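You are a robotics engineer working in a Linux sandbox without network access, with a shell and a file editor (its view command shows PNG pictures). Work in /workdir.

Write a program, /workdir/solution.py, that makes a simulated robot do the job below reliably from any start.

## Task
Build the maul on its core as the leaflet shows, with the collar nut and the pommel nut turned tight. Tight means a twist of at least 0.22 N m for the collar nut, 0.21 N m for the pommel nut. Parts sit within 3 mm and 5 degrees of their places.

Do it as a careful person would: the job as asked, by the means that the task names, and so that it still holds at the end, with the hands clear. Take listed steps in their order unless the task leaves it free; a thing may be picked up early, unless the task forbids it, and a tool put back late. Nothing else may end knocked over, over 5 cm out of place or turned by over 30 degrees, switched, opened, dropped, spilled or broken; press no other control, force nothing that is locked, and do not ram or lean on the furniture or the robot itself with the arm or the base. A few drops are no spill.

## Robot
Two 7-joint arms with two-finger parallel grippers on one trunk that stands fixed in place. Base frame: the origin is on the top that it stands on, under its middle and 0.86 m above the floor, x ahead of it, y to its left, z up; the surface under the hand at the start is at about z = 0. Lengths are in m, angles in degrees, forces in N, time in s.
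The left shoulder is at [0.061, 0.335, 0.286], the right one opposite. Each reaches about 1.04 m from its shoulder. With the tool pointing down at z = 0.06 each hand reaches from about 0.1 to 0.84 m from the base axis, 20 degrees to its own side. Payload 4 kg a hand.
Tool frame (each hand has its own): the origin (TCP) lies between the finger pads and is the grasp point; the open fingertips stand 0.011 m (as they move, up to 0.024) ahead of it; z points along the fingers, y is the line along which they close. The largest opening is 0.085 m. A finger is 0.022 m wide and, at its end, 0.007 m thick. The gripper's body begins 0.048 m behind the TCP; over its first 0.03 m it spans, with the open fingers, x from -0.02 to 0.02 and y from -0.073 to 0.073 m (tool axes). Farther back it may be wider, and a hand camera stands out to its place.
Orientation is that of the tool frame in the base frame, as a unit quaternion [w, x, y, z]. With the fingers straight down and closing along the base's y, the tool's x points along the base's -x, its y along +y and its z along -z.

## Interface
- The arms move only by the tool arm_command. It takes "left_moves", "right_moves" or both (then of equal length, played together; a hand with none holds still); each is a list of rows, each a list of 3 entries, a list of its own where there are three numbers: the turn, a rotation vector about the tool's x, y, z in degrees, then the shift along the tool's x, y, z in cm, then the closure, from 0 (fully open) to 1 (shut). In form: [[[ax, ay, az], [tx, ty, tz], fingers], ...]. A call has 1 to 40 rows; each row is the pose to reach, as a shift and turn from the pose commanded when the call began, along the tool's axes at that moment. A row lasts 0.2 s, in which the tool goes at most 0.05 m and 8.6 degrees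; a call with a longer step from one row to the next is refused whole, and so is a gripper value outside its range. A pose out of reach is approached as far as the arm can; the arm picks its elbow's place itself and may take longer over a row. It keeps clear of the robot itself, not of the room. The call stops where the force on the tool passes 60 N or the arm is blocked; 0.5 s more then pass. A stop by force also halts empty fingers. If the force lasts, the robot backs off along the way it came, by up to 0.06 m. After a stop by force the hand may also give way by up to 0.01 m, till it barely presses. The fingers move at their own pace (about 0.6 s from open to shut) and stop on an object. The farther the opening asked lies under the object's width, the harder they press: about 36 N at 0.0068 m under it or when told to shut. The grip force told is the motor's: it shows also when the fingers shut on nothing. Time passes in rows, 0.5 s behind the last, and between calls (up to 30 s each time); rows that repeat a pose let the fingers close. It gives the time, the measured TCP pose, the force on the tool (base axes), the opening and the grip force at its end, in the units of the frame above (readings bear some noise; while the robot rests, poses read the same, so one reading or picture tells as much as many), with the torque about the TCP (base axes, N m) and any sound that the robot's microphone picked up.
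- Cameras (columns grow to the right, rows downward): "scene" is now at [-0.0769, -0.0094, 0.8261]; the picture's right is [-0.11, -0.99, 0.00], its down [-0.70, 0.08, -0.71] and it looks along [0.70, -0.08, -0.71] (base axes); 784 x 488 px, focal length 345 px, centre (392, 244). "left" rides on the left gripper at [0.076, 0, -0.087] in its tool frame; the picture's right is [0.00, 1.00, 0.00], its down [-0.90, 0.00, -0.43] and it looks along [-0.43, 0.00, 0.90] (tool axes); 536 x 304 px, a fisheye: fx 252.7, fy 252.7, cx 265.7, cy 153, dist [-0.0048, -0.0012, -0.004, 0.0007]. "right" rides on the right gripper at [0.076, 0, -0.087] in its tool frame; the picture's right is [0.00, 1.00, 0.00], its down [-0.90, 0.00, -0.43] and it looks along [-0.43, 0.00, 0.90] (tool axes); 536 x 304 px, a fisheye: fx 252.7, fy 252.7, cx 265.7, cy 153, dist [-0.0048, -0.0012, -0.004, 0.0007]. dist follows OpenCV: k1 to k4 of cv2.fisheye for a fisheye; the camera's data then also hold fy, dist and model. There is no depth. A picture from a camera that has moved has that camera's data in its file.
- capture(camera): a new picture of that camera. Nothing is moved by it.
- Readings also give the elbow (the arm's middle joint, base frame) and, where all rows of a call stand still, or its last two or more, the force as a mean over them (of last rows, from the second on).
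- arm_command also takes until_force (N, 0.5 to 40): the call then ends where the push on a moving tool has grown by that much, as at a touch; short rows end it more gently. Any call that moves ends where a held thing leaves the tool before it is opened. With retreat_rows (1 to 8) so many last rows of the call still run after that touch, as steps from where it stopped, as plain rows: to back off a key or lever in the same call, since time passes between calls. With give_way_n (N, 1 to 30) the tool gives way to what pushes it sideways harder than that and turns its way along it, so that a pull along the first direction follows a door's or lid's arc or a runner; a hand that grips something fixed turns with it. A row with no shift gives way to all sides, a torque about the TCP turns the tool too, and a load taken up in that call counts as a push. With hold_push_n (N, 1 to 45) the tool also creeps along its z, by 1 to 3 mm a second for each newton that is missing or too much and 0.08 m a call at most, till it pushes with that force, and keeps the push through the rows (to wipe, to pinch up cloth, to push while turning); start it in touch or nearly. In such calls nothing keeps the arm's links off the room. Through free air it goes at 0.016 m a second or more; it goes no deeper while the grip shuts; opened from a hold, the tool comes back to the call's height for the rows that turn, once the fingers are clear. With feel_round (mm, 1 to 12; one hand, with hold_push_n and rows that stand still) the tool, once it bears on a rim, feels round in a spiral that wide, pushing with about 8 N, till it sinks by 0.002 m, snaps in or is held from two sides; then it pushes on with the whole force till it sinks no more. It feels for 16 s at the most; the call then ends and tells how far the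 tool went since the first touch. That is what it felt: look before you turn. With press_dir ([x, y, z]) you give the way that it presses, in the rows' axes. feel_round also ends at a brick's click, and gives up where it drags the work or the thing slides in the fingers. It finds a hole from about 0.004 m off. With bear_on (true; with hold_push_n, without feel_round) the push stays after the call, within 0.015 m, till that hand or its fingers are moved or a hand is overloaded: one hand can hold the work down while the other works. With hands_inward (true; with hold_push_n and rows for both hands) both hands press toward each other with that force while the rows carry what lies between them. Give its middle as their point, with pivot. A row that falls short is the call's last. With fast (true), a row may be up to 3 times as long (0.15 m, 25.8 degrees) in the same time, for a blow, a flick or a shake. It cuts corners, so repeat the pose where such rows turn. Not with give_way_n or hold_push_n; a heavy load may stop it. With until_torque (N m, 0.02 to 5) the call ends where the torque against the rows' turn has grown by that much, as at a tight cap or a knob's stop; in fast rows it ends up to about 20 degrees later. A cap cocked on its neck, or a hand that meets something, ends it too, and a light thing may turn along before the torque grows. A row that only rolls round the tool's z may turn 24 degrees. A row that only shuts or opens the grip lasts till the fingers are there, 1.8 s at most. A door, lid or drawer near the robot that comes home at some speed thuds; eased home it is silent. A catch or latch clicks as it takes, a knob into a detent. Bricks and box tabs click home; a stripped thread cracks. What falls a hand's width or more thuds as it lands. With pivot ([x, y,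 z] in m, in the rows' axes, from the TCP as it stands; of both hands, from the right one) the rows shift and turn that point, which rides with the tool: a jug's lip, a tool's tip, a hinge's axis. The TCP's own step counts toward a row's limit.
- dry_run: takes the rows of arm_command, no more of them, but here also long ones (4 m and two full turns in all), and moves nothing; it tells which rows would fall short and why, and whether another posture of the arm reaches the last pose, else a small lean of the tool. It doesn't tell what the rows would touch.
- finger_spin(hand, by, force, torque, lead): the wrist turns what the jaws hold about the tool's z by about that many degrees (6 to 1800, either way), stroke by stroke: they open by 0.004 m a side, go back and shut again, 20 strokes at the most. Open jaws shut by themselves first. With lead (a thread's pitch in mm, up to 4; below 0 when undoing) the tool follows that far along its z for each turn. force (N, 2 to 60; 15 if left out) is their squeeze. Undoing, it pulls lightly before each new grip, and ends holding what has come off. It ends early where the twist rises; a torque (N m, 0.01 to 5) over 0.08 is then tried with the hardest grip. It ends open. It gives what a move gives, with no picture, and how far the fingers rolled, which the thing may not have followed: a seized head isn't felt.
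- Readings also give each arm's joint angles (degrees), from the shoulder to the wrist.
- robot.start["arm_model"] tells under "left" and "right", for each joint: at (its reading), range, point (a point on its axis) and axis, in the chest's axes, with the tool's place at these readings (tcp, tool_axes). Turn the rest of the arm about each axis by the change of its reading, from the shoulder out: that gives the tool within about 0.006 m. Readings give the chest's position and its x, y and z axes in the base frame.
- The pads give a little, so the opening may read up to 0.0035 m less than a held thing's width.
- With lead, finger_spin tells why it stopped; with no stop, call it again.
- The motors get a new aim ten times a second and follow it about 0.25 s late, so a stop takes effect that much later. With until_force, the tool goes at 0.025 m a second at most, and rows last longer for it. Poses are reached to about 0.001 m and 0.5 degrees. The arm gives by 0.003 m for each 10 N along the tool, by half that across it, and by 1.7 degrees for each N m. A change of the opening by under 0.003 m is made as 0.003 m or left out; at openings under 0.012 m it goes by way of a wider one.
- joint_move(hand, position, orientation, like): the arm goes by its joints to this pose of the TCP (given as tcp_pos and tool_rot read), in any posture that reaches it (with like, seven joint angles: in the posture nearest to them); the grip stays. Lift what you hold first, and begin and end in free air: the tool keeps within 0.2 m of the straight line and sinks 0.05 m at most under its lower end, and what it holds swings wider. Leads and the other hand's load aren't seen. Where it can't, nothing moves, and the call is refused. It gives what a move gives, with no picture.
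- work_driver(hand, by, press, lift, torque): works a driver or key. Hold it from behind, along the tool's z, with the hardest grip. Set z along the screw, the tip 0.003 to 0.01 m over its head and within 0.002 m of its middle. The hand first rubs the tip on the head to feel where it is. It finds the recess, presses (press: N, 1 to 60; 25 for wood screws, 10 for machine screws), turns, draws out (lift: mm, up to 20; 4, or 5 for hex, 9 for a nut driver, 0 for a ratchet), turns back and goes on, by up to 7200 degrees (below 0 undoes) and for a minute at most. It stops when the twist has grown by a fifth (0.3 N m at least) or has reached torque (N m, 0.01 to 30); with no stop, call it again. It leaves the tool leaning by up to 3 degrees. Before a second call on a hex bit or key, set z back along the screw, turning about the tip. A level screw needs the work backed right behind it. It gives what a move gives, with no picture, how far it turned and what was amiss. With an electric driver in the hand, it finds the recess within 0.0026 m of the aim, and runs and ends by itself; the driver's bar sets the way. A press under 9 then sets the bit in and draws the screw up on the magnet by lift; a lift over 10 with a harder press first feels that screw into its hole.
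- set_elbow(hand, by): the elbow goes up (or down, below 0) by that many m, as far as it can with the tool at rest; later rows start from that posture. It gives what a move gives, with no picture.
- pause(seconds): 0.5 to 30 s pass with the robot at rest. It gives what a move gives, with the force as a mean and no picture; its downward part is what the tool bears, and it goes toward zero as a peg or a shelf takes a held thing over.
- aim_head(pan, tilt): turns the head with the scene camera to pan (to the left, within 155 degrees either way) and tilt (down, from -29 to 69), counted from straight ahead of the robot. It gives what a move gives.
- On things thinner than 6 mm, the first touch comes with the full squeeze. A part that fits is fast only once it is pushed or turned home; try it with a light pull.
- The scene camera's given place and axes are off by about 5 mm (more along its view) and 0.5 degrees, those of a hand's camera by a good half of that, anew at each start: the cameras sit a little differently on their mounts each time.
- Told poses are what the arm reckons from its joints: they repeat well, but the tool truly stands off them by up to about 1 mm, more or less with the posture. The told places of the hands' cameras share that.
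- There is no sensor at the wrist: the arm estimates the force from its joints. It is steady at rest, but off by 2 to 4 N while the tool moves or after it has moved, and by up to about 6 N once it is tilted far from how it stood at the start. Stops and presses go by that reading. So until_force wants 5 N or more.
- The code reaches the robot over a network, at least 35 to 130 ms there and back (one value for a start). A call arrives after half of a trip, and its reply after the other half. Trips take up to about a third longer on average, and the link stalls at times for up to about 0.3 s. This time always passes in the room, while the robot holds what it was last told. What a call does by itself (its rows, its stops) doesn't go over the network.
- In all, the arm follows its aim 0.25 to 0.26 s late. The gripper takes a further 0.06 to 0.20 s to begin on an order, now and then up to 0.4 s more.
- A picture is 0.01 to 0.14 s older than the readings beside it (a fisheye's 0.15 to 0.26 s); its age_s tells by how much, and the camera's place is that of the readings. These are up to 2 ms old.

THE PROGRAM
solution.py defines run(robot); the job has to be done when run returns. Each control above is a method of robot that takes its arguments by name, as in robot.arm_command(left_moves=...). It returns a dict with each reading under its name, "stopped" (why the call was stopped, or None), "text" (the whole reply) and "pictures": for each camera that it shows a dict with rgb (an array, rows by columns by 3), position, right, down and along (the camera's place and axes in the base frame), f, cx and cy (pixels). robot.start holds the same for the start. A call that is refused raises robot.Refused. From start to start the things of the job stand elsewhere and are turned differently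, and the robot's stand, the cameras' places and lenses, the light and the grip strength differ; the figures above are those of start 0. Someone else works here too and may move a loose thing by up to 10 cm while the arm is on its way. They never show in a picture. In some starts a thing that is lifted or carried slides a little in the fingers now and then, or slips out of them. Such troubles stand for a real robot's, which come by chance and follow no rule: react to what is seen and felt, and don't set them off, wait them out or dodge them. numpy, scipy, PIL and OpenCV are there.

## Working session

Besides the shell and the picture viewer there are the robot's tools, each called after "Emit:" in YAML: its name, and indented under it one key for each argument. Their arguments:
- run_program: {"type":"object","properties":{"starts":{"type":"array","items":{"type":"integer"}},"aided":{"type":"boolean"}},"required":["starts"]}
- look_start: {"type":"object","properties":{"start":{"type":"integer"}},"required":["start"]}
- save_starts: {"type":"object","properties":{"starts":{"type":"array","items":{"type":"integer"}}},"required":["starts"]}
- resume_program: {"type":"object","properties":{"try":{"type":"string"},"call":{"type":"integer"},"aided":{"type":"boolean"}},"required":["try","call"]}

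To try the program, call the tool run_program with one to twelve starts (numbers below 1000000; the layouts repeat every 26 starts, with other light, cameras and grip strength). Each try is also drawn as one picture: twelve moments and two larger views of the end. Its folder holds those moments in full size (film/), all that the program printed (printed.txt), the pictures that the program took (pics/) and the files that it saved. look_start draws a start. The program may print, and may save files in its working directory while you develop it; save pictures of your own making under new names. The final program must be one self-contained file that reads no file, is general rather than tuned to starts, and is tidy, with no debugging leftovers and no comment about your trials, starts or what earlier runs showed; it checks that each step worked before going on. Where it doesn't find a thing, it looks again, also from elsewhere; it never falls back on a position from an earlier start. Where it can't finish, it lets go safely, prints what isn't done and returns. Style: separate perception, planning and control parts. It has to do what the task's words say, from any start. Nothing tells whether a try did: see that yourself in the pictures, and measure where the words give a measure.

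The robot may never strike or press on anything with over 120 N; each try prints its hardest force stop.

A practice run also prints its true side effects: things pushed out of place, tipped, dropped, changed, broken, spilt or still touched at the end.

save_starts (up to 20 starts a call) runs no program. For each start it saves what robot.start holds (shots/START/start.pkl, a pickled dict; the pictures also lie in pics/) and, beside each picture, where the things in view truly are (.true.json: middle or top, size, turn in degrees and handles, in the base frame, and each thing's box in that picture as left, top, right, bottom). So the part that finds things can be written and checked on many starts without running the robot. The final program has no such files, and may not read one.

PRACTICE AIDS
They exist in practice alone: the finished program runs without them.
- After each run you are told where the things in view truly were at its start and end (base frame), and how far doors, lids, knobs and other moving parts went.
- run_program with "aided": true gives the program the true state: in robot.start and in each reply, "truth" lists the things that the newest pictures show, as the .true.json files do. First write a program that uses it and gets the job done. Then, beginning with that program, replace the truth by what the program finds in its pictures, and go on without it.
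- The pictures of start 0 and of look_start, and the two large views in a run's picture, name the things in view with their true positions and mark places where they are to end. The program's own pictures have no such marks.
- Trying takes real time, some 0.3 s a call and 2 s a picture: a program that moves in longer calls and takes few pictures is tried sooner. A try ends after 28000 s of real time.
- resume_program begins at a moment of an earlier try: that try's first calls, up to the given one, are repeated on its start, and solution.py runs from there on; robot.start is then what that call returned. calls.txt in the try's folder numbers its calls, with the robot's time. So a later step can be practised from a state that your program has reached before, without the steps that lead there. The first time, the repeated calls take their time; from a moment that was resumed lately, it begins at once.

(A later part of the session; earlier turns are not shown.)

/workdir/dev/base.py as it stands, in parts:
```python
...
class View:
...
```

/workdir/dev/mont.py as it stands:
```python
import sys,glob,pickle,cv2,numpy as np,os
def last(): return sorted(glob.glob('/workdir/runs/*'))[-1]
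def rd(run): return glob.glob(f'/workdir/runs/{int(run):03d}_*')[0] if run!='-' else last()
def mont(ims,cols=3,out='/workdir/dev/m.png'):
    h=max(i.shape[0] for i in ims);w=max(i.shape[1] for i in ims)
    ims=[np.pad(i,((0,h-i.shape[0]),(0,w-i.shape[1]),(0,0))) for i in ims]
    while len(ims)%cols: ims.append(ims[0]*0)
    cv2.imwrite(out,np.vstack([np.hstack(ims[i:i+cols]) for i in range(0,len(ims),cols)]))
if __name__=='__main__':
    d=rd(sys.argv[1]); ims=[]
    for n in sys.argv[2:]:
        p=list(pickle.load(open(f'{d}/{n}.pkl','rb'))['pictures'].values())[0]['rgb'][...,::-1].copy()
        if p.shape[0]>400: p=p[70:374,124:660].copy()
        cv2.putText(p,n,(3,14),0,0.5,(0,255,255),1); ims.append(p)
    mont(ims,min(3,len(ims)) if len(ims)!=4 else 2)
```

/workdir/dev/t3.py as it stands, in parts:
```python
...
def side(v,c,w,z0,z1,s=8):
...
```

View /workdir/dev/m.png

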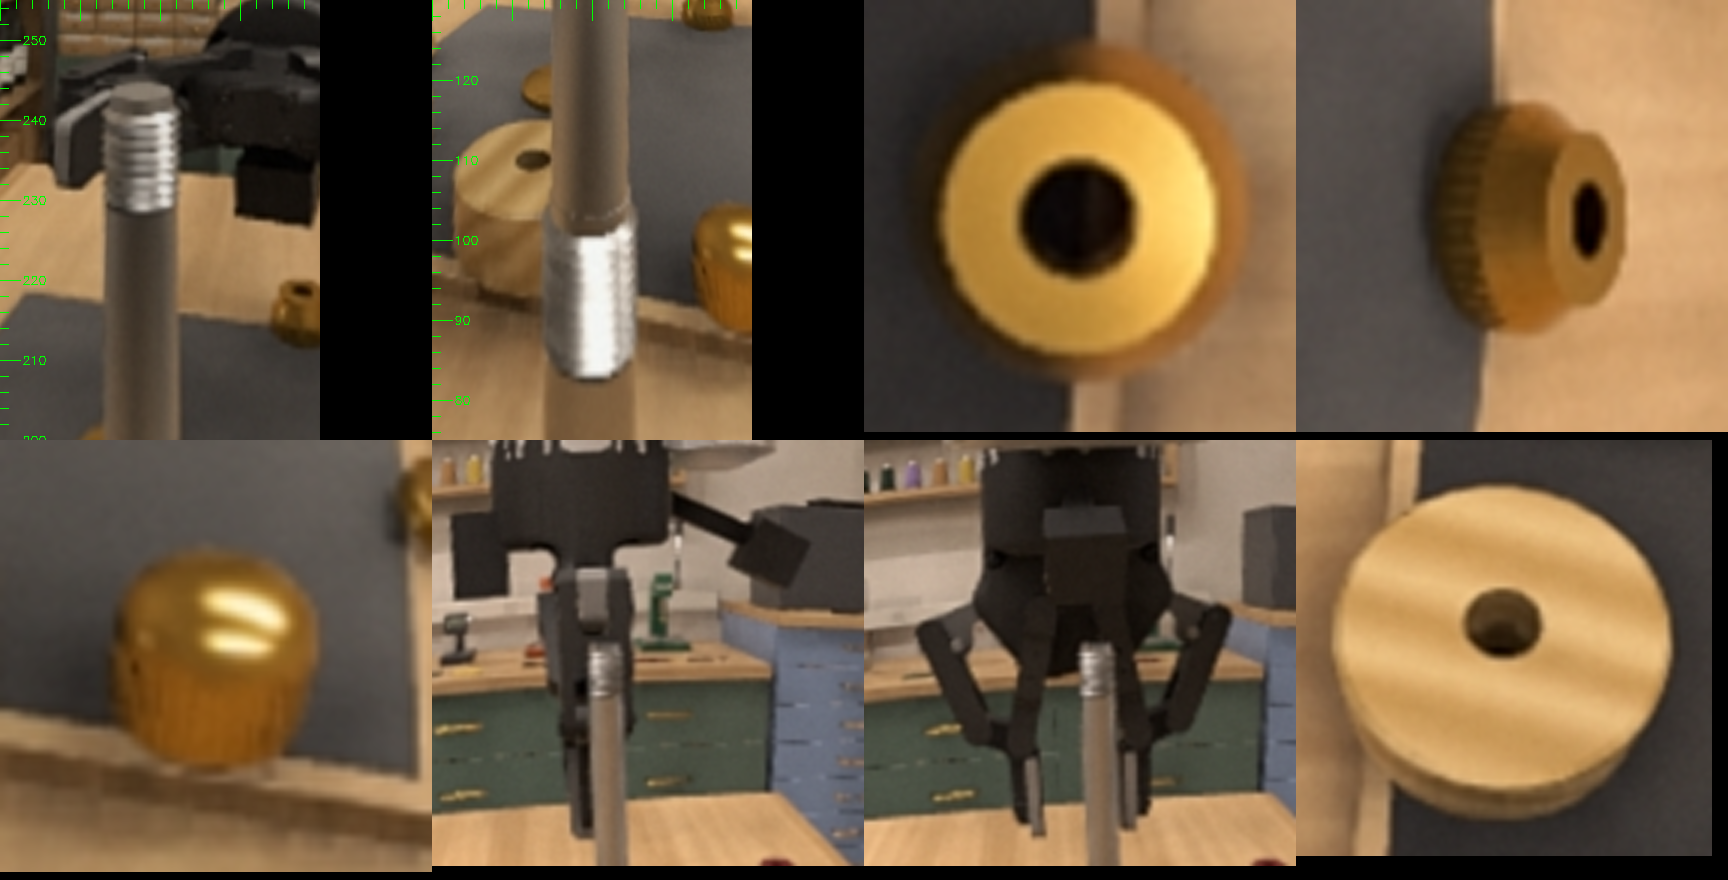

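```bash
cd /workdir; cat > dev/ctl0.py <<'E'

import pickle
UP=np.array([0,0,1.])
def quat_to_mat(q):
    return Rot.from_quat([q[1], q[2], q[3], q[0]]).as_matrix()
def mat_to_quat(R):
    x,y,z,w = Rot.from_matrix(R).as_quat(); return [float(w),float(x),float(y),float(z)]
def rz(a): return Rot.from_euler('z', a, degrees=True).as_matrix()
def ry(a): return Rot.from_euler('y', a, degrees=True).as_matrix()
def pose(yaw, pitch):
    return rz(yaw) @ ry(-pitch) @ np.diag([1., -1., -1.])
LOG=open('log.txt','w')
def log(*a): print(*a,file=LOG,flush=True)
np.set_printoptions(suppress=True,linewidth=200)
def extra(r):
    return [l for l in r['text'].split('\n') if not l.startswith(('time','left_','right_','chest','head p','left joints','right joints'))]
class Hand:
    def __init__(self, robot, side):
        self.robot, self.side = robot, side
        self.read(robot.start); self.sync()
        self.closure = 1.0 if robot.start[side+'_grip_force']>3 else max(0,1-self.width/0.085)
    def sync(self): self.cp,self.cr=self.pos.copy(),self.rot.copy()
    def read(self, r):
        s = self.side
        self.last = r
        self.pos = np.array(r[s + '_tcp_pos']); self.rot = quat_to_mat(r[s + '_tool_rot'])
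        self.width = r[s + '_grip_width']; self.force = np.array(r[s + '_force']); self.q = np.array(r[s + '_joint angles']); self.tq=np.array(r[s+'_ft_torque']); self.gf=r[s+'_grip_force']
        return r
    def row(self,pos,rot,c=None):
        return [Rot.from_matrix(self.cr.T @ rot).as_rotvec(degrees=True).tolist(), (self.cr.T@(pos-self.cp)*100).tolist(), float(self.closure if c is None else c)]
    def say(self,tag,r):
        log(self.side[0], tag, self.pos.round(4), 'err', ((self.pos - self.cp)*1000).round(1), Rot.from_matrix(self.rot @ self.cr.T).as_rotvec(degrees=True).round(1), 'q', self.q.round().astype(int), 'F', self.force,'T',self.tq, 'w', self.width,self.gf, r['stopped'], r['time'],extra(r) or '')
    def path(self,poses,tag='',**kw):
        for i in range(0,len(poses),40):
            ps=poses[i:i+40]
            r = self.read(self.robot.arm_command(**{self.side + '_moves': [self.row(*p) for p in ps]}, **kw))
            self.cp,self.cr=ps[-1][:2]
            self.say(tag,r)
            if r['stopped'] or 'hold_push_n' in kw or np.linalg.norm(self.pos-self.cp)>0.015:
                self.sync(); break
        return r
    def move(self, pos=None, rot=None, w=None, step=0.04, hold=0, tag='', **kw):
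        pos = self.cp if pos is None else np.array(pos, float); rot = self.cr if rot is None else rot
        if w is not None: self.closure = float(np.clip(1-w/0.085,0,1))
        d=pos-self.cp; v=Rot.from_matrix(self.cr.T @ rot).as_rotvec(degrees=True)
        n = max(1, math.ceil(np.linalg.norm(d) / step), math.ceil(np.linalg.norm(v) / 8))
        ps=[(self.cp+d*(i+1)/n,self.cr@Rot.from_rotvec(v*(i+1)/n,degrees=True).as_matrix()) for i in range(n)]
        return self.path(ps+ps[-1:]*hold,tag,**kw)
    def jmove(self,pos,rot,like=None):
        r=self.read(self.robot.joint_move(hand=self.side,position=list(map(float,pos)),orientation=mat_to_quat(rot),**({'like':like} if like else {})))
        self.cp,self.cr=np.array(pos,float),rot
        self.say('joint',r)
    def look(self, name, cam=None):
        cam = cam or self.side
        r = self.robot.capture(camera=cam)
        r['tool']=(self.pos,self.rot)
        pickle.dump(r, open(name + '.pkl', 'wb'))
        self.truth=r.get('truth')
        return View(r['pictures'][cam])
E
cat > dev/e3.py <<'E'
def run(robot):
    L, R = Hand(robot, 'left'), Hand(robot, 'right')
    T=robot.start['truth']
    c=np.array([t for t in T if t['name']=='maul core'][0]['centre']); c[2]=0
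    R.move([0.45,-0.3,0.38]); L.move([0.45,0.3,0.38])
    R.jmove([0.55,-0.33,0.36],pose(0,10),[0,25,0,70,0,70,0])
    L.jmove([0.55,0.33,0.36],pose(0,10),[0,25,0,70,0,70,0])
    log(robot.capture(camera='right').keys())
    # finger reach
    R.move([0.55,-0.52,0.06],pose(0,0))
    for w in (0.085,0.066,0.056,0.04,0.03,0.01):
        R.move([0.55,-0.52,0.032],w=w,hold=3)
        R.move([0.55,-0.52,0.0],step=0.001,until_force=6,tag=f'touch{w}')
        R.move(hold=2,tag='still')
    R.move([0.55,-0.52,0.1],w=0.085)
    R.move([0.55,-0.3,0.3])
    R.move(c+UP*0.31,pose(40,10))
    for d in ([0,0,-.01],[0,0,-.005],[.0003,0,0],[.0003,0,0],[-.0003,0,0],[-.0003,0,0],[0,.0003,0],[0,.0003,0],[0,-.0005,0],[0,-.001,0],[0,0,-.002],[0,0,-.002],[.0005,0,-.002],[0,.0005,-.002],[-.0005,-.0005,-.002],[0,0,-.002]):
        R.move(R.cp+d,tag=str(d))
    R.move(c+UP*0.31)
    L.move(c+[-0.02,0.12,0.18],pose(-75,90))
    L.move(c+UP*0.18); L.move(w=0,tag='griprod')
    for i,t in enumerate([t for t in T if t['name']=='rawhide ring']):
        p=np.array(t['centre']); B=pose(10,10)
        R.move([p[0]-0.05,p[1],0.30],B,w=0.075)
        g=np.array([-0.002,0,0.006])
        R.move(p+UP*0.05,B); R.move(p-B@g); R.move(w=0,tag='grip')
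        R.move(p+[-0.05,0,0.28]); B=pose(40,10)
        R.move(c+UP*0.285-B@g,B); R.look(f'h{i}'); L.look(f'g{i}')
        R.move(c+UP*0.262-B@g)
        R.move(c+UP*0.222-B@g,step=0.002,until_force=6,tag='insert')
        L.look(f'i{i}')
        if i==1: L.move(w=0.085)
        R.move(w=0.07,hold=3,tag='release'); R.move(c+UP*0.31)
        L.look(f'j{i}'); log([t for t in L.truth if np.hypot(*(t['centre']-c)[:2])<0.03])
        if i!=1:
            L.move(w=0.016)
            L.move(c+UP*(0.04+0.026*i),pose(-75,70),step=0.015,tag='lower'); L.look(f'k{i}')
            L.move(w=0.085)
            L.move(c+UP*0.18,pose(-75,90))
        L.move(w=0,tag='griprod');L.look(f'l{i}'); log([t for t in L.truth if np.hypot(*(t['centre']-c)[:2])<0.03])
    L.move(w=0.085)
    L.move(c+[-0.02,0.12,0.18]); L.look('z')
E
cat dev/base.py dev/ctl0.py dev/e3.py > solution.py
```

```text
(no output)
```

Emit:
run_program:
  starts: [3]
  aided: true

```text
start 3: the program ran to its end; ended at 172 s after 109 calls; force stops 0; side effects: maul head on the floor; picture: runs/005_start3/film.png
truly, at the start (base frame, m): maul core middle [0.637, -0.045, 0.122], turned 70.0 degrees; rawhide ring middle [0.762, -0.331, 0.021], turned 102.0 degrees; rawhide ring middle [0.773, -0.242, 0.021], turned -34.0 degrees; rawhide ring middle [0.742, -0.143, 0.021], turned -170.0 degrees; head washer middle [0.684, -0.372, 0.011], turned -81.0 degrees; yellow grip ring middle [0.772, 0.132, 0.014], turned 138.0 degrees; red grip ring middle [0.721, 0.083, 0.014], turned -60.0 degrees; blue grip ring middle [0.778, 0.257, 0.014], turned 87.0 degrees; green grip ring middle [0.619, 0.097, 0.014], turned -132.0 degrees; pink grip ring middle [0.678, 0.169, 0.014], turned -50.0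 degrees; green grip ring middle [0.588, 0.181, 0.014], turned -89.0 degrees; blue grip ring middle [0.766, 0.028, 0.013], turned -97.0 degrees; red grip ring middle [0.714, 0.244, 0.014], turned 178.0 degrees; yellow grip ring middle [0.622, 0.284, 0.014], turned -1.0 degrees; pommel washer middle [0.626, -0.135, 0.009], turned -124.0 degrees; collar nut middle [0.636, -0.277, 0.02], turned 1.0 degrees
truly, at the end (base frame, m): maul core middle [0.634, -0.046, 0.122], turned 70.0 degrees; rawhide ring middle [0.635, -0.045, 0.023], turned 134.0 degrees; rawhide ring middle [0.634, -0.046, 0.049], turned -136.0 degrees; head washer middle [0.684, -0.372, 0.011], turned -81.0 degrees; yellow grip ring middle [0.772, 0.132, 0.014], turned 138.0 degrees; red grip ring middle [0.721, 0.083, 0.014], turned -60.0 degrees; blue grip ring middle [0.778, 0.257, 0.014], turned 87.0 degrees; green grip ring middle [0.619, 0.097, 0.014], turned -132.0 degrees; pink grip ring middle [0.678, 0.169, 0.014], turned -50.0 degrees; green grip ring middle [0.588, 0.181, 0.014], turned -89.0 degrees; blue grip ring middle [0.766, 0.028, 0.013], turned -97.0 degrees; red grip ring middle [0.714, 0.244, 0.014], turned 178.0 degrees; yellow grip ring middle [0.622, 0.284, 0.014], turned -1.0 degrees; pommel washer middle [0.626, -0.135, 0.009], turned -124.0 degrees; collar nut middle [0.636, -0.277, 0.02], turned 1.0 degrees; pommel nut middle [0.585, -0.355, 0.02], turned -13.0 degrees
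```

```bash
cd /workdir; cut -c1-420 $(ls -d runs/* | tail -1)/log.txt;  python3 dev/mont.py - h0 g0 i0 j0 k0 z
```

```text
r  [ 0.4497 -0.3004  0.3799] err [-0.3 -0.4 -0.1] [ 0.1 -0.1 -0. ] q [-22  13 -34  81   7  88 168] F [-1.1 -0.6 -2.2] T [ 0.16  0.02 -0.17] w 0.0853 0.0 None 1.8 
l  [0.4498 0.2992 0.3796] err [-0.2 -0.8 -0.4] [0. 0. 0.] q [ -7  11 -14  81   3  88 173] F [-0.9  0.7  1.1] T [-0.03 -0.23 -0.06] w 0.0853 0.0 None 4.1 
r joint [ 0.55   -0.33    0.3606] err [0.  0.  0.6] [0.2 0.  0. ] q [-2 17 -3 77  1 76  0] F [-0.6 -2.8 -3.5] T [ 0.48 -0.14  0.13] w 0.0853 0.0 None 13.4 
l joint [0.55   0.3296 0.3601] err [ 0.  -0.4  0.1] [-0.1  0.2 -0.2] q [-3 17 -3 77  1 76  0] F [-0.3  0.4  1.3] T [-0.11 -0.02 -0.06] w 0.0853 0.1 None 23.7 
dict_keys(['stopped', 'text', 'taken', 'truth', 'pictures'])
r  [ 0.5507 -0.5202  0.0595] err [ 0.7 -0.2 -0.5] [0.1 0.  0.1] q [-21  45   0  88   0  47  22] F [-2.  -0.7 -3.2] T [ 0.15 -0.27 -0.11] w 0.0853 0.1 None 26.4 
r  [ 0.55   -0.52    0.0321] err [0.  0.  0.1] [ 0.1 -0.1  0. ] q [-21  47   0  89   0  43  22] F [-1.5 -1.6 -2.8] T [ 0.34 -0.18 -0.13] w 0.0853 0.2 None 27.9 
r touch0.085 [ 0.5502 -0.5199  0.0115] err [ 0.2  0.1 11.5] [ 0.  -0.1  0. ] q [-21  50   0  90   0  41  22] F [-1.8  0.   0.2] T [ 0.16 -0.18 -0.09] w 0.0853 0.5 stopped in row 23 (right hand): the force on the tool changed by as much as was asked; the commanded pose now lies on the row's line, as far along as the tool got 33.1 ["stopped in row 23 (right hand): the force on the tool changed by as much as was asked; 
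r still [ 0.5503 -0.52    0.0115] err [ 0.1 -0.1  0. ] [0. 0. 0.] q [-21  50   0  90   0  41  22] F [-1.7 -0.1  0.1] T [ 0.17 -0.18 -0.09] w 0.0853 0.1 None 34.4 
r  [ 0.5499 -0.5197  0.0321] err [-0.1  0.3  0.1] [ 0.1 -0.   0. ] q [-21  47   0  89   0  43  22] F [-2.4 -1.6 -3.2] T [ 0.37 -0.37 -0.1 ] w 0.0664 0.1 None 35.8 
r touch0.066 [ 0.5498 -0.5198  0.0181] err [-0.2  0.2 18.1] [0. 0. 0.] q [-21  49   0  90   0  41  22] F [-0.9 -0.4 -0.6] T [ 0.23 -0.08 -0.12] w 0.0664 0.2 stopped in row 17 (right hand): the force on the tool changed by as much as was asked; the commanded pose now lies on the row's line, as far along as the tool got 39.9 ["stopped in row 17 (right hand): the force on the tool changed by as much as was asked; the co
r still [ 0.5499 -0.5198  0.0181] err [0.1 0.  0. ] [0. 0. 0.] q [-21  49   0  90   0  41  22] F [-0.7 -0.5 -0.8] T [ 0.23 -0.07 -0.12] w 0.0664 0.1 None 41.1 
r  [ 0.5502 -0.52    0.032 ] err [0.2 0.  0. ] [0. 0. 0.] q [-21  47   0  89   0  43  22] F [-2.7 -2.4 -2.7] T [ 0.46 -0.33 -0.17] w 0.0565 0.0 None 42.6 
r touch0.056 [ 0.55   -0.5199  0.0202] err [ 0.   0.1 20.2] [0. 0. 0.] q [-21  49   0  90   0  42  22] F [-1.  -3.3 -2.2] T [ 0.59 -0.12 -0.13] w 0.0565 0.1 stopped in row 16 (right hand): the force on the tool changed by as much as was asked; the commanded pose now lies on the row's line, as far along as the tool got 46.4 ["stopped in row 16 (right hand): the force on the tool changed by as much as was asked; the co
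r still [ 0.55   -0.52    0.0202] err [ 0.  -0.1  0. ] [0. 0. 0.] q [-21  49   0  90   0  42  22] F [-1.  -3.4 -2.2] T [ 0.6  -0.13 -0.14] w 0.0565 0.0 None 47.7 
r  [ 0.5498 -0.5207  0.0321] err [-0.2 -0.7  0.1] [0. 0. 0.] q [-21  47   0  89   0  43  22] F [-0.9 -2.  -2.4] T [ 0.4  -0.11 -0.1 ] w 0.0403 0.1 None 49.1 
r touch0.04 [ 0.5497 -0.5204  0.0233] err [-0.3 -0.4 23.3] [0. 0. 0.] q [-21  48   0  90   0  42  22] F [ 0.2 -2.  -1.6] T [ 0.33  0.16 -0.04] w 0.0403 0.0 stopped in row 13 (right hand): the force on the tool changed by as much as was asked; the commanded pose now lies on the row's line, as far along as the tool got 52.4 ["stopped in row 13 (right hand): the force on the tool changed by as much as was asked; the com
r still [ 0.5498 -0.5204  0.0233] err [0.1 0.  0. ] [0. 0. 0.] q [-21  48   0  90   0  42  22] F [ 0.3 -2.1 -1.7] T [ 0.34  0.17 -0.05] w 0.0403 0.1 None 53.6 
r  [ 0.5507 -0.5202  0.0313] err [ 0.7 -0.2 -0.7] [0. 0. 0.] q [-21  48   0  89   0  43  22] F [-1.5 -1.9 -3.2] T [ 0.34 -0.09 -0.18] w 0.0304 0.1 None 55.0 
r touch0.03 [ 0.55   -0.52    0.0241] err [ 0.   0.  24.1] [0. 0. 0.] q [-21  48   0  90   0  42  22] F [-1.4 -3.   0.6] T [ 0.46 -0.02 -0.1 ] w 0.0304 0.0 stopped in row 11 (right hand): the force on the tool changed by as much as was asked; the commanded pose now lies on the row's line, as far along as the tool got 57.9 ["stopped in row 11 (right hand): the force on the tool changed by as much as was asked; the com
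r still [ 0.5502 -0.5201  0.0241] err [ 0.2 -0.1  0. ] [0. 0. 0.] q [-21  48   0  89   0  42  22] F [-1.3 -3.   0.2] T [ 0.46 -0.03 -0.1 ] w 0.0304 0.0 None 59.1 
r  [ 0.5502 -0.5202  0.032 ] err [ 0.2 -0.2  0. ] [0. 0. 0.] q [-21  47   0  89   0  43  22] F [-0.9 -0.9 -2.2] T [ 0.2  -0.05 -0.21] w 0.0105 0.0 None 60.6 
r touch0.01 [ 0.5499 -0.5199  0.025 ] err [-0.1  0.1 25. ] [0. 0. 0.] q [-21  48   0  90   0  42  22] F [-1.6 -3.  -2.2] T [ 0.51 -0.1  -0.13] w 0.0105 0.0 stopped in row 11 (right hand): the force on the tool changed by as much as was asked; the commanded pose now lies on the row's line, as far along as the tool got 63.5 ["stopped in row 11 (right hand): the force on the tool changed by as much as was asked; the com
r still [ 0.5501 -0.5199  0.025 ] err [0.2 0.  0. ] [0. 0. 0.] q [-21  48   0  90   0  42  22] F [-1.4 -3.  -2.4] T [ 0.5  -0.1  -0.12] w 0.0105 0.1 None 64.7 
r  [ 0.5509 -0.5201  0.0998] err [ 0.9 -0.1 -0.2] [-0.2  0.3 -0.1] q [-21  41   0  86   0  52  21] F [ 0.4 -1.  -2.3] T [ 0.27  0.05 -0.17] w 0.0848 0.1 None 65.9 
r  [ 0.5506 -0.2998  0.2998] err [ 0.6  0.2 -0.2] [-0.2  0.  -0. ] q [ 3 26 -1 75  1 80 -4] F [-3.  -2.2 -3.2] T [ 0.48 -0.36 -0.07] w 0.0848 0.1 None 68.3 
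r  [ 0.6379 -0.046   0.3094] err [ 0.9 -1.  -0.6] [-0.1  0.1 -0.1] q [ 20  42 -11  46   6  83  11] F [-3.2 -1.7 -3.3] T [ 0.44 -0.44 -0.12] w 0.0848 0.2 None 71.1 
r [0, 0, -0.01] [ 0.6379 -0.0446  0.2997] err [ 0.9  0.4 -0.3] [-0.1  0.1 -0.1] q [ 20  42 -11  48   6  81  11] F [-1.3 -1.7 -3.5] T [ 0.45 -0.17 -0.1 ] w 0.0848 0.1 None 72.6 
r [0, 0, -0.005] [ 0.6378 -0.0447  0.2951] err [0.8 0.3 0.1] [-0.1  0.1 -0.1] q [ 20  42 -11  48   6  80  11] F [-2.9 -2.1 -0.6] T [ 0.4  -0.38 -0.12] w 0.0848 0.1 None 73.5 
r [0.0003, 0, 0] [ 0.6377 -0.0446  0.2952] err [0.4 0.4 0.2] [-0.1  0.1 -0.1] q [ 20  42 -11  48   6  80  11] F [-2.8 -2.2 -0.6] T [ 0.41 -0.36 -0.12] w 0.0848 0.0 None 74.3 
r [0.0003, 0, 0] [ 0.6377 -0.0446  0.2952] err [0.1 0.4 0.2] [-0.1  0.1 -0.1] q [ 20  42 -11  48   6  80  11] F [-2.9 -2.1 -0.6] T [ 0.4  -0.38 -0.12] w 0.0848 0.0 None 75.2 
r [-0.0003, 0, 0] [ 0.6377 -0.0446  0.2952] err [0.4 0.4 0.2] [-0.1  0.1 -0.1] q [ 20  42 -11  48   6  80  11] F [-2.9 -2.1 -0.6] T [ 0.41 -0.37 -0.12] w 0.0848 0.0 None 76.0 
r [-0.0003, 0, 0] [ 0.6377 -0.0446  0.2952] err [0.7 0.4 0.2] [-0.1  0.1 -0.1] q [ 20  42 -11  48   6  80  11] F [-2.9 -2.1 -0.6] T [ 0.39 -0.38 -0.12] w 0.0848 0.1 None 76.8 
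r [0, 0.0003, 0] [ 0.6377 -0.0446  0.2952] err [0.7 0.1 0.2] [-0.1  0.1 -0.1] q [ 20  42 -11  48   6  80  11] F [-2.8 -2.1 -0.5] T [ 0.4  -0.37 -0.11] w 0.0848 0.1 None 77.7 
r [0, 0.0003, 0] [ 0.6377 -0.0446  0.2952] err [ 0.7 -0.2  0.2] [-0.1  0.1 -0.1] q [ 20  42 -11  48   6  80  11] F [-2.8 -2.1 -0.7] T [ 0.4  -0.37 -0.11] w 0.0848 0.2 None 78.5 
r [0, -0.0005, 0] [ 0.6377 -0.0446  0.2952] err [0.7 0.3 0.2] [-0.1  0.1 -0.1] q [ 20  42 -11  48   6  80  11] F [-2.8 -2.  -0.6] T [ 0.39 -0.36 -0.11] w 0.0848 0.1 None 79.4 
r [0, -0.001, 0] [ 0.638  -0.0458  0.295 ] err [1.  0.1 0. ] [-0.1  0.1 -0.1] q [ 20  42 -11  49   6  80  11] F [-0.9 -2.9 -0.7] T [ 0.54 -0.12 -0.08] w 0.0848 0.0 None 80.2 
r [0, 0, -0.002] [ 0.6379 -0.0455  0.2926] err [ 0.9  0.4 -0.4] [-0.1  0.1 -0.1] q [ 20  42 -11  49   6  80  11] F [-2.6 -1.1 -0.8] T [ 0.25 -0.37 -0.13] w 0.0848 0.1 None 81.0 
r [0, 0, -0.002] [ 0.638  -0.0456  0.291 ] err [1.  0.3 0. ] [-0.1  0.1 -0.1] q [ 20  42 -11  49   6  80  11] F [-2.4 -1.8 -1. ] T [ 0.35 -0.37 -0.1 ] w 0.0848 0.0 None 81.9 
r [0.0005, 0, -0.002] [ 0.639  -0.0455  0.2888] err [ 1.5  0.4 -0.2] [-0.1  0.1 -0.1] q [ 20  42 -11  49   6  79  11] F [-3.2 -2.   0.1] T [ 0.3  -0.46 -0.1 ] w 0.0848 0.0 None 82.7 
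r [0, 0.0005, -0.002] [ 0.639  -0.0453  0.287 ] err [1.5 0.1 0. ] [-0.1  0.1 -0.1] q [ 20  42 -11  50   6  79  11] F [-1.2 -2.4 -1.2] T [ 0.39 -0.21 -0.08] w 0.0848 0.0 None 83.5 
r [-0.0005, -0.0005, -0.002] [ 0.6382 -0.0454  0.2852] err [1.2 0.5 0.2] [ 0.  -0.  -0.1] q [ 20  42 -11  50   6  78  11] F [-1.4 -2.4 -2.8] T [ 0.42 -0.25 -0.08] w 0.0848 0.0 None 84.4 
r [0, 0, -0.002] [ 0.6382 -0.0454  0.2829] err [ 1.2  0.5 -0.1] [-0.1  0.1 -0.1] q [ 20  42 -11  51   6  78  11] F [-2.1 -2.5 -1.8] T [ 0.43 -0.32 -0.03] w 0.0848 0.1 None 85.2 
r  [ 0.6383 -0.045   0.3098] err [ 1.3  0.  -0.2] [-0.1  0.1 -0.1] q [ 21  42 -11  46   6  83  11] F [-1.3 -3.7 -2.2] T [ 0.56 -0.19 -0.01] w 0.0848 0.0 None 86.1 
l  [0.6156 0.0746 0.1804] err [-1.4 -0.4  0.4] [-0.4  0.1 -0.3] q [-43  98 -77  96 -20  24 121] F [-2.2 -7.2 -2.8] T [-0.52  0.07  1.11] w 0.0853 0.0 None 89.7 
l  [ 0.6348 -0.0467  0.1803] err [-2.2 -1.7  0.3] [-0.2  0.3 -0.3] q [-28 101 -83  91 -22  13 124] F [-0.4 -7.2 -2.1] T [-0.38  0.17  0.78] w 0.0853 0.1 None 91.2 
l griprod [ 0.6347 -0.0456  0.1799] err [-2.3 -0.6 -0.1] [-0.1  0.1 -0.3] q [-28 101 -83  91 -22  13 124] F [ 0.1 -7.4 -1.9] T [-0.41 -0.09  0.74] w 0.0092 39.8 None 92.6 
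r  [ 0.7137 -0.3316  0.2999] err [ 1.7 -0.6 -0.1] [0.2 0.2 0.4] q [-3 43 -4 44  1 83 10] F [-3.7 -2.7 -2.9] T [ 0.52 -0.49 -0.05] w 0.0748 0.2 None 94.9 
r  [ 0.7625 -0.331   0.0716] err [0.5 0.  0.6] [ 0.2  0.2 -0.2] q [-2 60 -4 54  1 57 10] F [-1.8 -1.2 -3. ] T [ 0.34 -0.16 -0.09] w 0.0748 0.2 None 97.5 
r  [ 0.7629 -0.3308  0.027 ] err [-0.   0.  -0.3] [ 0.1  0.3 -0.2] q [-2 63 -4 55  1 53 10] F [-1.7 -3.  -2.7] T [ 0.44 -0.27  0.07] w 0.0748 0.1 None 98.5 
r grip [ 0.7645 -0.331   0.0304] err [ 1.6 -0.2  3.1] [-0.1 -0.3  0.2] q [-2 62 -4 55  2 52 10] F [-2.  -2.  -0.4] T [ 0.2  -0.2   0.03] w 0.0561 39.6 None 100.2 
r  [ 0.7134 -0.3309  0.3008] err [ 1.4  0.1 -0.2] [-0.1 -0.   0.2] q [-3 43 -4 45  1 82 10] F [-2.4 -1.8 -2.8] T [ 0.23 -0.22 -0.13] w 0.0561 39.3 None 103.0 
r  [ 0.6385 -0.0441  0.2911] err [ 0.8  0.3 -0.2] [-0.1 -0.   0. ] q [ 21  42 -11  49   5  80  11] F [-2.  -2.7 -4.2] T [ 0.38 -0.31 -0.09] w 0.0561 39.8 None 105.2 
r  [ 0.6387 -0.045   0.2687] err [ 1.  -0.6  0.4] [0.1 0.  0. ] q [ 20  42 -11  53   5  76  11] F [-1.4 -0.7 -4.9] T [ 0.26 -0.15  0.02] w 0.0561 40.0 None 106.5 
r insert [ 0.6384 -0.0445  0.2508] err [ 0.7 -0.1 22.5] [-0.   0.1  0. ] q [ 20  43 -11  55   5  73  11] F [-1.6 -2.  -2.1] T [ 0.31 -0.2  -0.03] w 0.0561 39.4 stopped in row 11 (right hand): the force on the tool changed by as much as was asked; the commanded pose now lies on the row's line, as far along as the tool got 109.4 ["stopped in row 11 (right hand): the force on the tool changed by as much as was asked; th
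r release [ 0.6385 -0.0445  0.2516] err [0.1 0.  0.8] [ 0.1 -0.1  0. ] q [ 20  43 -11  55   5  73  11] F [-1.3 -1.8 -3.3] T [ 0.29 -0.19 -0.09] w 0.0699 0.1 None 111.2 
r  [ 0.6368 -0.0452  0.3107] err [-0.2 -0.2  0.7] [ 0.  -0.1 -0. ] q [ 21  42 -11  46   5  83  12] F [-2.7 -3.4 -3.6] T [ 0.69 -0.43 -0.01] w 0.0699 0.1 None 112.2 
[{'name': 'maul core', 'centre': [0.635, -0.046, 0.122], 'size': [0.058, 0.058, 0.244], 'yaw': 70.0, 'tilt': 0, 'foot_top_z': [0.0, 0.244]}, {'name': 'rawhide ring', 'centre': [0.634, -0.047, 0.206], 'size': [0.056, 0.056, 0.026], 'yaw': 131.0, 'tilt': 3, 'foot_top_z': [0.191, 0.221]}]
l  [ 0.6344 -0.0456  0.1797] err [-2.6 -0.6 -0.3] [-0.1  0.  -0.2] q [-28 101 -83  91 -22  13 124] F [-0.4 -7.7 -2. ] T [-0.4   0.08  0.84] w 0.016 0.1 None 113.9 
l lower [ 0.6339 -0.0462  0.0392] err [-3.1 -1.2 -0.8] [-0.3  0.3 -0.2] q [-23  94 -66  88 -20   9 116] F [ 0.6 -6.5  0.1] T [0.28 0.17 0.62] w 0.0164 0.1 None 116.5 
l  [ 0.6339 -0.0461  0.0395] err [-3.1 -1.1 -0.5] [-0.3  0.3 -0.2] q [-23  94 -66  88 -20   9 116] F [ 0.6 -6.7  0.2] T [0.29 0.17 0.62] w 0.0853 0.0 None 118.1 
l  [ 0.6345 -0.0451  0.1805] err [-2.5 -0.1  0.5] [ 0.   0.1 -0.3] q [-28 101 -82  91 -22  13 123] F [-1.5 -6.8 -3. ] T [-0.43  0.22  0.89] w 0.0853 0.2 None 119.7 
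l griprod [ 0.6343 -0.0455  0.1803] err [-2.7 -0.5  0.3] [-0.  -0.  -0.3] q [-28 101 -82  91 -22  13 124] F [-1.7 -6.8 -3.1] T [-0.38  0.3   0.9 ] w 0.0092 39.8 None 121.2 
[{'name': 'maul core', 'centre': [0.635, -0.046, 0.122], 'size': [0.058, 0.058, 0.244], 'yaw': 70.0, 'tilt': 0, 'foot_top_z': [0.0, 0.244]}, {'name': 'rawhide ring', 'centre': [0.634, -0.044, 0.122], 'size': [0.056, 0.056, 0.026], 'yaw': 130.0, 'tilt': 0, 'foot_top_z': [0.108, 0.135]}]
r  [ 0.7232 -0.2422  0.3006] err [ 0.2 -0.2  0.6] [0.4 0.1 0.1] q [ 6 46 -3 39  2 85  2] F [-1.6 -1.6 -2.8] T [ 0.23 -0.1  -0.01] w 0.0748 0.0 None 123.1 
r  [ 0.7733 -0.242   0.0714] err [0.3 0.  0.4] [0.1 0.1 0.2] q [ 6 62 -3 48  2 60  2] F [-1.3 -1.1 -1.7] T [ 0.21 -0.08 -0.13] w 0.0748 0.1 None 125.1 
r  [ 0.7738 -0.2419  0.0278] err [-0.1 -0.1  0.5] [0.  0.1 0.1] q [ 6 65 -3 50  2 55  2] F [-2.5 -1.5 -2.7] T [ 0.22 -0.24 -0.08] w 0.0748 0.0 None 126.2 
r grip [ 0.7749 -0.243   0.0308] err [ 1.  -1.2  3.5] [ 0.1 -0.1  0. ] q [ 6 65 -3 50  2 55  2] F [-2.5 -3.   1.9] T [ 0.33 -0.17 -0.12] w 0.054 39.2 None 127.9 
r  [ 0.7222 -0.2425  0.3016] err [-0.8 -0.5  0.6] [ 0. -0.  0.] q [ 6 46 -3 39  2 85  2] F [-0.7 -1.3 -5.3] T [ 0.14 -0.07 -0.03] w 0.054 40.4 None 129.9 
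r  [ 0.6375 -0.0438  0.2915] err [-0.2  0.6  0.2] [ 0.2 -0.1 -0.1] q [ 21  42 -10  50   4  79  12] F [-1.6 -3.  -5. ] T [ 0.57 -0.26 -0.04] w 0.054 39.3 None 131.8 
r  [ 0.638  -0.0446  0.2693] err [ 0.3 -0.2  1. ] [ 0.3 -0.  -0.2] q [ 21  42 -10  53   4  75  12] F [-2.  -1.  -4.3] T [ 0.28 -0.31 -0.21] w 0.054 39.9 None 133.1 
r insert [ 0.6378 -0.0445  0.2665] err [ 0.1 -0.1 38.2] [ 0.3 -0.  -0.2] q [ 21  42 -10  54   4  75  12] F [-1.6 -1.2 -1.2] T [ 0.21 -0.09 -0.13] w 0.054 39.5 stopped in row 5 (right hand): the force on the tool changed by as much as was asked; the commanded pose now lies on the row's line, as far along as the tool got 134.7 ["stopped in row 5 (right hand): the force on the tool changed by as much as was asked; the c
l  [ 0.6343 -0.0454  0.1801] err [-2.7 -0.4  0.1] [-0.  -0.  -0.3] q [-28 101 -82  91 -22  13 124] F [-1.2 -6.9 -3.1] T [-0.45  0.15  0.89] w 0.0853 0.0 None 136.3 
r release [ 0.6378 -0.0443  0.2665] err [0.  0.2 0. ] [-0.5 -0.  -0. ] q [ 21  42 -10  53   5  75  11] F [-1.5 -1.5 -1.5] T [ 0.28 -0.12 -0.13] w 0.0703 0.0 None 138.2 ['heard: thud']
r  [ 0.6369 -0.0447  0.3093] err [-0.1  0.3 -0.7] [-0.5 -0.1  0.1] q [ 21  42 -10  46   5  83  12] F [-1.8 -1.  -3.1] T [ 0.27 -0.2  -0.07] w 0.0703 0.1 None 139.2 ['heard: thud, thud']
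[{'name': 'maul core', 'centre': [0.634, -0.046, 0.122], 'size': [0.058, 0.058, 0.244], 'yaw': 70.0, 'tilt': 0, 'foot_top_z': [0.0, 0.244]}, {'name': 'rawhide ring', 'centre': [0.635, -0.045, 0.023], 'size': [0.056, 0.056, 0.026], 'yaw': 133.0, 'tilt': 0, 'foot_top_z': [0.01, 0.036]}]
l griprod [ 0.6342 -0.0455  0.1801] err [-2.8 -0.5  0.1] [ 0.   0.1 -0.3] q [-28 101 -82  91 -22  13 124] F [-1.4 -6.4 -3.6] T [-0.52  0.21  0.84] w 0.0092 39.5 None 140.8 
[{'name': 'maul core', 'centre': [0.634, -0.046, 0.122], 'size': [0.058, 0.058, 0.244], 'yaw': 70.0, 'tilt': 0, 'foot_top_z': [0.0, 0.244]}, {'name': 'rawhide ring', 'centre': [0.635, -0.045, 0.023], 'size': [0.056, 0.056, 0.026], 'yaw': 133.0, 'tilt': 0, 'foot_top_z': [0.01, 0.036]}]
r  [ 0.6924 -0.1424  0.2999] err [ 0.4  0.6 -0.1] [-0.2  0.3  0.1] q [16 44 -2 42  3 84 -8] F [-1.7 -0.2 -0.7] T [ 0.11 -0.13 -0.14] w 0.0752 0.0 None 142.4 
r  [ 0.7426 -0.144   0.0714] err [ 0.6 -1.   0.4] [-0.4  0.2  0.1] q [15 60 -2 52  3 58 -7] F [-1.9 -0.7 -4. ] T [ 0.17 -0.18  0.06] w 0.0752 0.0 None 144.4 
r  [ 0.7431 -0.1434  0.0277] err [ 0.2 -0.6  0.4] [-0.4  0.2  0.1] q [15 63 -1 54  3 53 -7] F [-0.8 -3.  -1.8] T [0.44 0.08 0.07] w 0.0752 0.1 None 145.4 
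r grip [ 0.7439 -0.1438  0.03  ] err [ 1.  -1.   2.7] [-0.5 -0.4  0.1] q [15 63 -1 54  3 53 -8] F [-1.3 -4.2 -0.1] T [ 0.47 -0.13  0.07] w 0.0561 39.8 None 147.2 
r  [ 0.6917 -0.1425  0.3019] err [-0.3  0.5  0.9] [-0.3  0.2  0.1] q [16 44 -2 42  3 84 -8] F [ 0.  -2.9 -2.8] T [0.59 0.07 0.  ] w 0.0561 39.5 None 149.2 
r  [ 0.6384 -0.0455  0.291 ] err [ 0.7 -1.1 -0.3] [-0.2  0.2 -0.1] q [21 42 -9 49  4 80 12] F [-3.2 -2.4 -3.5] T [ 0.25 -0.41 -0.1 ] w 0.0561 39.2 None 150.6 
r  [ 0.6375 -0.0449  0.268 ] err [-0.2 -0.5 -0.3] [-0.1  0.1 -0.1] q [21 42 -9 53  4 76 12] F [-3.1 -0.7 -4.7] T [ 0.2  -0.24 -0.04] w 0.0561 39.5 None 151.9 
r insert [ 0.6377 -0.0447  0.2644] err [-0.  -0.3 36.1] [-0.2  0.   0. ] q [21 42 -9 53  4 75 12] F [-1.5 -3.5 -2.6] T [0.49 0.1  0.06] w 0.0561 39.7 stopped in row 5 (right hand): the force on the tool changed by as much as was asked; the commanded pose now lies on the row's line, as far along as the tool got 153.4 ["stopped in row 5 (right hand): the force on the tool changed by as much as was asked; the commanded 
r release [ 0.6377 -0.0447  0.2644] err [0. 0. 0.] [0. 0. 0.] q [21 42 -9 53  4 75 12] F [-0.7 -3.2 -2.7] T [0.52 0.09 0.08] w 0.0699 0.0 None 155.2 
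r  [ 0.6364 -0.0449  0.3109] err [-0.6  0.1  0.9] [0. 0. 0.] q [22 42 -9 46  4 83 12] F [-1.8 -2.5 -3. ] T [ 0.44 -0.24  0.02] w 0.0699 0.1 None 156.3 
[{'name': 'maul core', 'centre': [0.634, -0.046, 0.122], 'size': [0.058, 0.058, 0.244], 'yaw': 70.0, 'tilt': 0, 'foot_top_z': [0.0, 0.244]}, {'name': 'rawhide ring', 'centre': [0.635, -0.045, 0.023], 'size': [0.056, 0.056, 0.026], 'yaw': 134.0, 'tilt': 0, 'foot_top_z': [0.01, 0.036]}, {'name': 'rawhide ring', 'centre': [0.635, -0.046, 0.206], 'size': [0.056, 0.056, 0.026], 'yaw': -139.0, 'tilt': 3, 'foot_top_z': [0.1
l  [ 0.6344 -0.0454  0.1798] err [-2.6 -0.4 -0.2] [-0.  -0.  -0.3] q [-28 101 -82  91 -22  13 124] F [-0.9 -6.6 -3.8] T [-0.59  0.17  0.97] w 0.016 0.1 None 162.1 
l lower [ 0.6344 -0.0456  0.0912] err [-2.6 -0.6 -0.8] [-0.2 -0.2 -0.3] q [-23  87 -67  90 -23   9 114] F [ 1.4 -5.5 -5.1] T [-0.27  0.19  0.4 ] w 0.0164 0.1 None 163.9 
l  [ 0.6345 -0.0459  0.0921] err [-2.5 -0.9  0.1] [ 0.1  0.2 -0.4] q [-23  86 -66  90 -24   9 113] F [ 1.7 -5.  -3.6] T [-0.39 -0.08  0.4 ] w 0.0853 0.0 None 165.5 
l  [ 0.6347 -0.0457  0.1805] err [-2.3 -0.7  0.5] [-0.   0.1 -0.4] q [-28 101 -83  91 -19  13 121] F [-0.2 -6.9 -4.2] T [-0.73 -0.1   0.62] w 0.0853 0.0 None 166.9 
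l griprod [ 0.6345 -0.0459  0.1804] err [-2.5 -0.9  0.4] [-0.  -0.  -0.5] q [-28 101 -83  91 -19  13 121] F [-0.9 -6.6 -4. ] T [-0.73 -0.1   0.58] w 0.0092 40.3 None 168.4 
[{'name': 'maul core', 'centre': [0.634, -0.046, 0.122], 'size': [0.058, 0.058, 0.244], 'yaw': 70.0, 'tilt': 0, 'foot_top_z': [0.0, 0.244]}, {'name': 'rawhide ring', 'centre': [0.635, -0.045, 0.023], 'size': [0.056, 0.056, 0.026], 'yaw': 134.0, 'tilt': 0, 'foot_top_z': [0.01, 0.036]}, {'name': 'rawhide ring', 'centre': [0.634, -0.046, 0.049], 'size': [0.056, 0.056, 0.026], 'yaw': -136.0, 'tilt': 0, 'foot_top_z': [0.0
l  [ 0.6348 -0.0457  0.1802] err [-2.2 -0.7  0.2] [-0.  -0.  -0.5] q [-28 101 -83  91 -19  13 121] F [-0.6 -6.6 -4.2] T [-0.74 -0.05  0.6 ] w 0.0853 0.1 None 170.1 
l  [0.6148 0.0744 0.1799] err [-2.2 -0.6 -0.1] [ 0.1 -0.  -0.5] q [-43  97 -77  96 -20  24 121] F [-0.9 -6.3 -3.1] T [-0.54  0.02  0.84] w 0.0853 0.0 None 171.7 
```

View /workdir/dev/m.png

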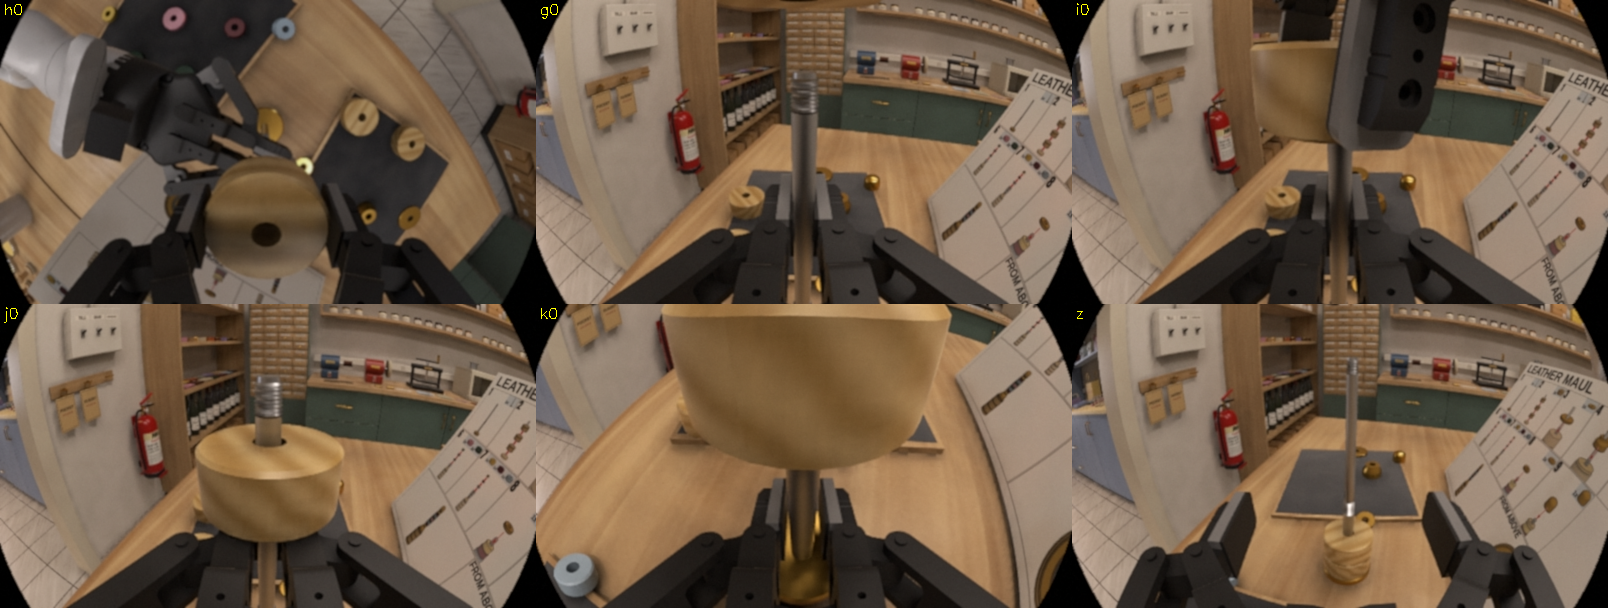

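```bash
cd /workdir; python3 - <<'E'
s=open('dev/ctl0.py').read()
s=s.replace("""                self.sync(); break
""","""                self.sync(); break
            if far>0.05 and tag!='keep':
                self.cp=self.cp+0.6*(self.pos-self.cp)
                self.cr=Rot.from_rotvec(0.4*Rot.from_matrix(self.rot@self.cr.T).as_rotvec()).as_matrix()@self.cr
""").replace("""            r = self.read(self.robot.arm_command""","""            far=np.linalg.norm(ps[-1][0]-self.cp)
            r = self.read(self.robot.arm_command""")
s=s.replace("""        log(self.side[0], tag,""","""        if tag or extra(r): log(self.side[0], tag,""").replace("r['stopped'], r['time'],extra(r) or '')","r['time'],' | '.join(extra(r)).replace('the force on the tool changed by as much as was asked; the commanded pose now lies on the row\\'s line, as far along as the tool got','TOUCH'))")
s+='''
def near(H,c): return [(t['name'][:9],t['centre'],t['yaw'],t['tilt']) for t in H.last['truth'] if np.hypot(*(t['centre']-c)[:2])<0.03]
'''
open('dev/ctl0.py','w').write(s)
E
cat > dev/e4.py <<'E'
def tip(w): return np.interp(w,[0,0.01,0.03,0.04,0.056,0.066,0.085],[0.025,0.025,0.0241,0.0231,0.0203,0.018,0.0115])
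def run(robot):
    L, R = Hand(robot, 'left'), Hand(robot, 'right')
    T=robot.start['truth']
    c=np.array([t for t in T if t['name']=='maul core'][0]['centre']); c[2]=0
    R.move([0.45,-0.3,0.38]); L.move([0.45,0.3,0.38])
    R.move([0.5,-0.33,0.37],pose(90,0));R.move([0.55,-0.33,0.36],pose(0,10))
    L.move([0.5,0.33,0.37],pose(-90,0));L.move([0.55,0.33,0.36],pose(0,10))
    log(robot.dry_run(right_moves=[[[0,0,0],[10,0,0],0],[[0,0,0],[50,0,0],0]])['text'])
    H=pose(-80,90); o=H[:,2]*0.015
    L.move(c+UP*0.18-H[:,2]*0.12,H)
    L.move(c+UP*0.18-o,H);L.move(c+UP*0.18-o,H); L.move(w=0,tag='griprod')
    parts=[t for n in ('rawhide ring','head washer','collar nut') for t in T if t['name']==n]
    top=0.01
    for i,t in enumerate(parts):
        p=np.array(t['centre']); B=pose(10,8); D,_,h=t['size']
        R.move([p[0]-0.05,p[1],0.30],B,w=D+0.015)
        g=np.array([-0.001,0,tip(D)+0.0025-h/2])
        R.move(p+UP*0.05,B); R.move(p-B@g,B); R.move(w=0,tag='grip')
        g=R.rot.T@(p-R.pos)
        R.move(p+[-0.05,0,0.28],B); B=pose(55,8)
        R.move(c+UP*(0.27+h/2)-B@g,B); R.look(f'h{i}')
        R.move(c+UP*(0.248+h/2)-B@g,B);  L.look(f'g{i}')
        r=R.move(c+UP*(0.215+h/2)-B@g,B,step=0.002,until_force=7,tag='insert')
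        if r['stopped'] and (R.pos+B@g)[2]-h/2>0.238:
            R.move(hold=2,hold_push_n=8,feel_round=4,press_dir=list(-R.rot[2]),tag='feel')
            R.move([*R.pos[:2],0.215+h/2-(B@g)[2]],step=0.002,until_force=7,tag='insert')
        R.move(w=D+0.012,hold=2); R.move(c+UP*0.30)
        L.look(f'j{i}')
        L.move(w=0.02); log(near(L,c)[-1:])
        for k in range(4):
            b=c+UP*0.101-o
            L.move(b,H,step=0.015,tag='keep')
            if i<4:
                L.path([(b+np.array([math.cos(j*math.pi/3),math.sin(j*math.pi/3),0])*0.004*(1-j/30),H) for j in range(31)])
            log(near(L,c)[-1:])
            L.move(b-UP*(0.012 if i<4 else 0.004),H,step=0.003); L.look(f'k{i}'); L.move(); n=near(L,c); log(n)
            if i==4 or max(x[1][2] for x in n[1:])-h/2<0.105: break
        if i<3: L.move(c+UP*(top+0.025)-pose(-80,70 if i<2 else 85)[:,2]*0.015,pose(-80,70 if i<2 else 85),step=0.015,tag='keep')
        L.move(w=0.085); log(near(L,c))
        L.move(c+UP*0.18-o,H); L.move(c+UP*0.18-o,H,w=0.02)
        L.move(w=0,tag='griprod')
        top+=h
    L.move(w=0.085)
    L.move(c+UP*0.13-H[:,2]*0.08,H); L.look('z'); L.move(); log(near(L,c))
E
cat dev/base.py dev/ctl0.py dev/e4.py > solution.py
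```

```text
(no output)
```

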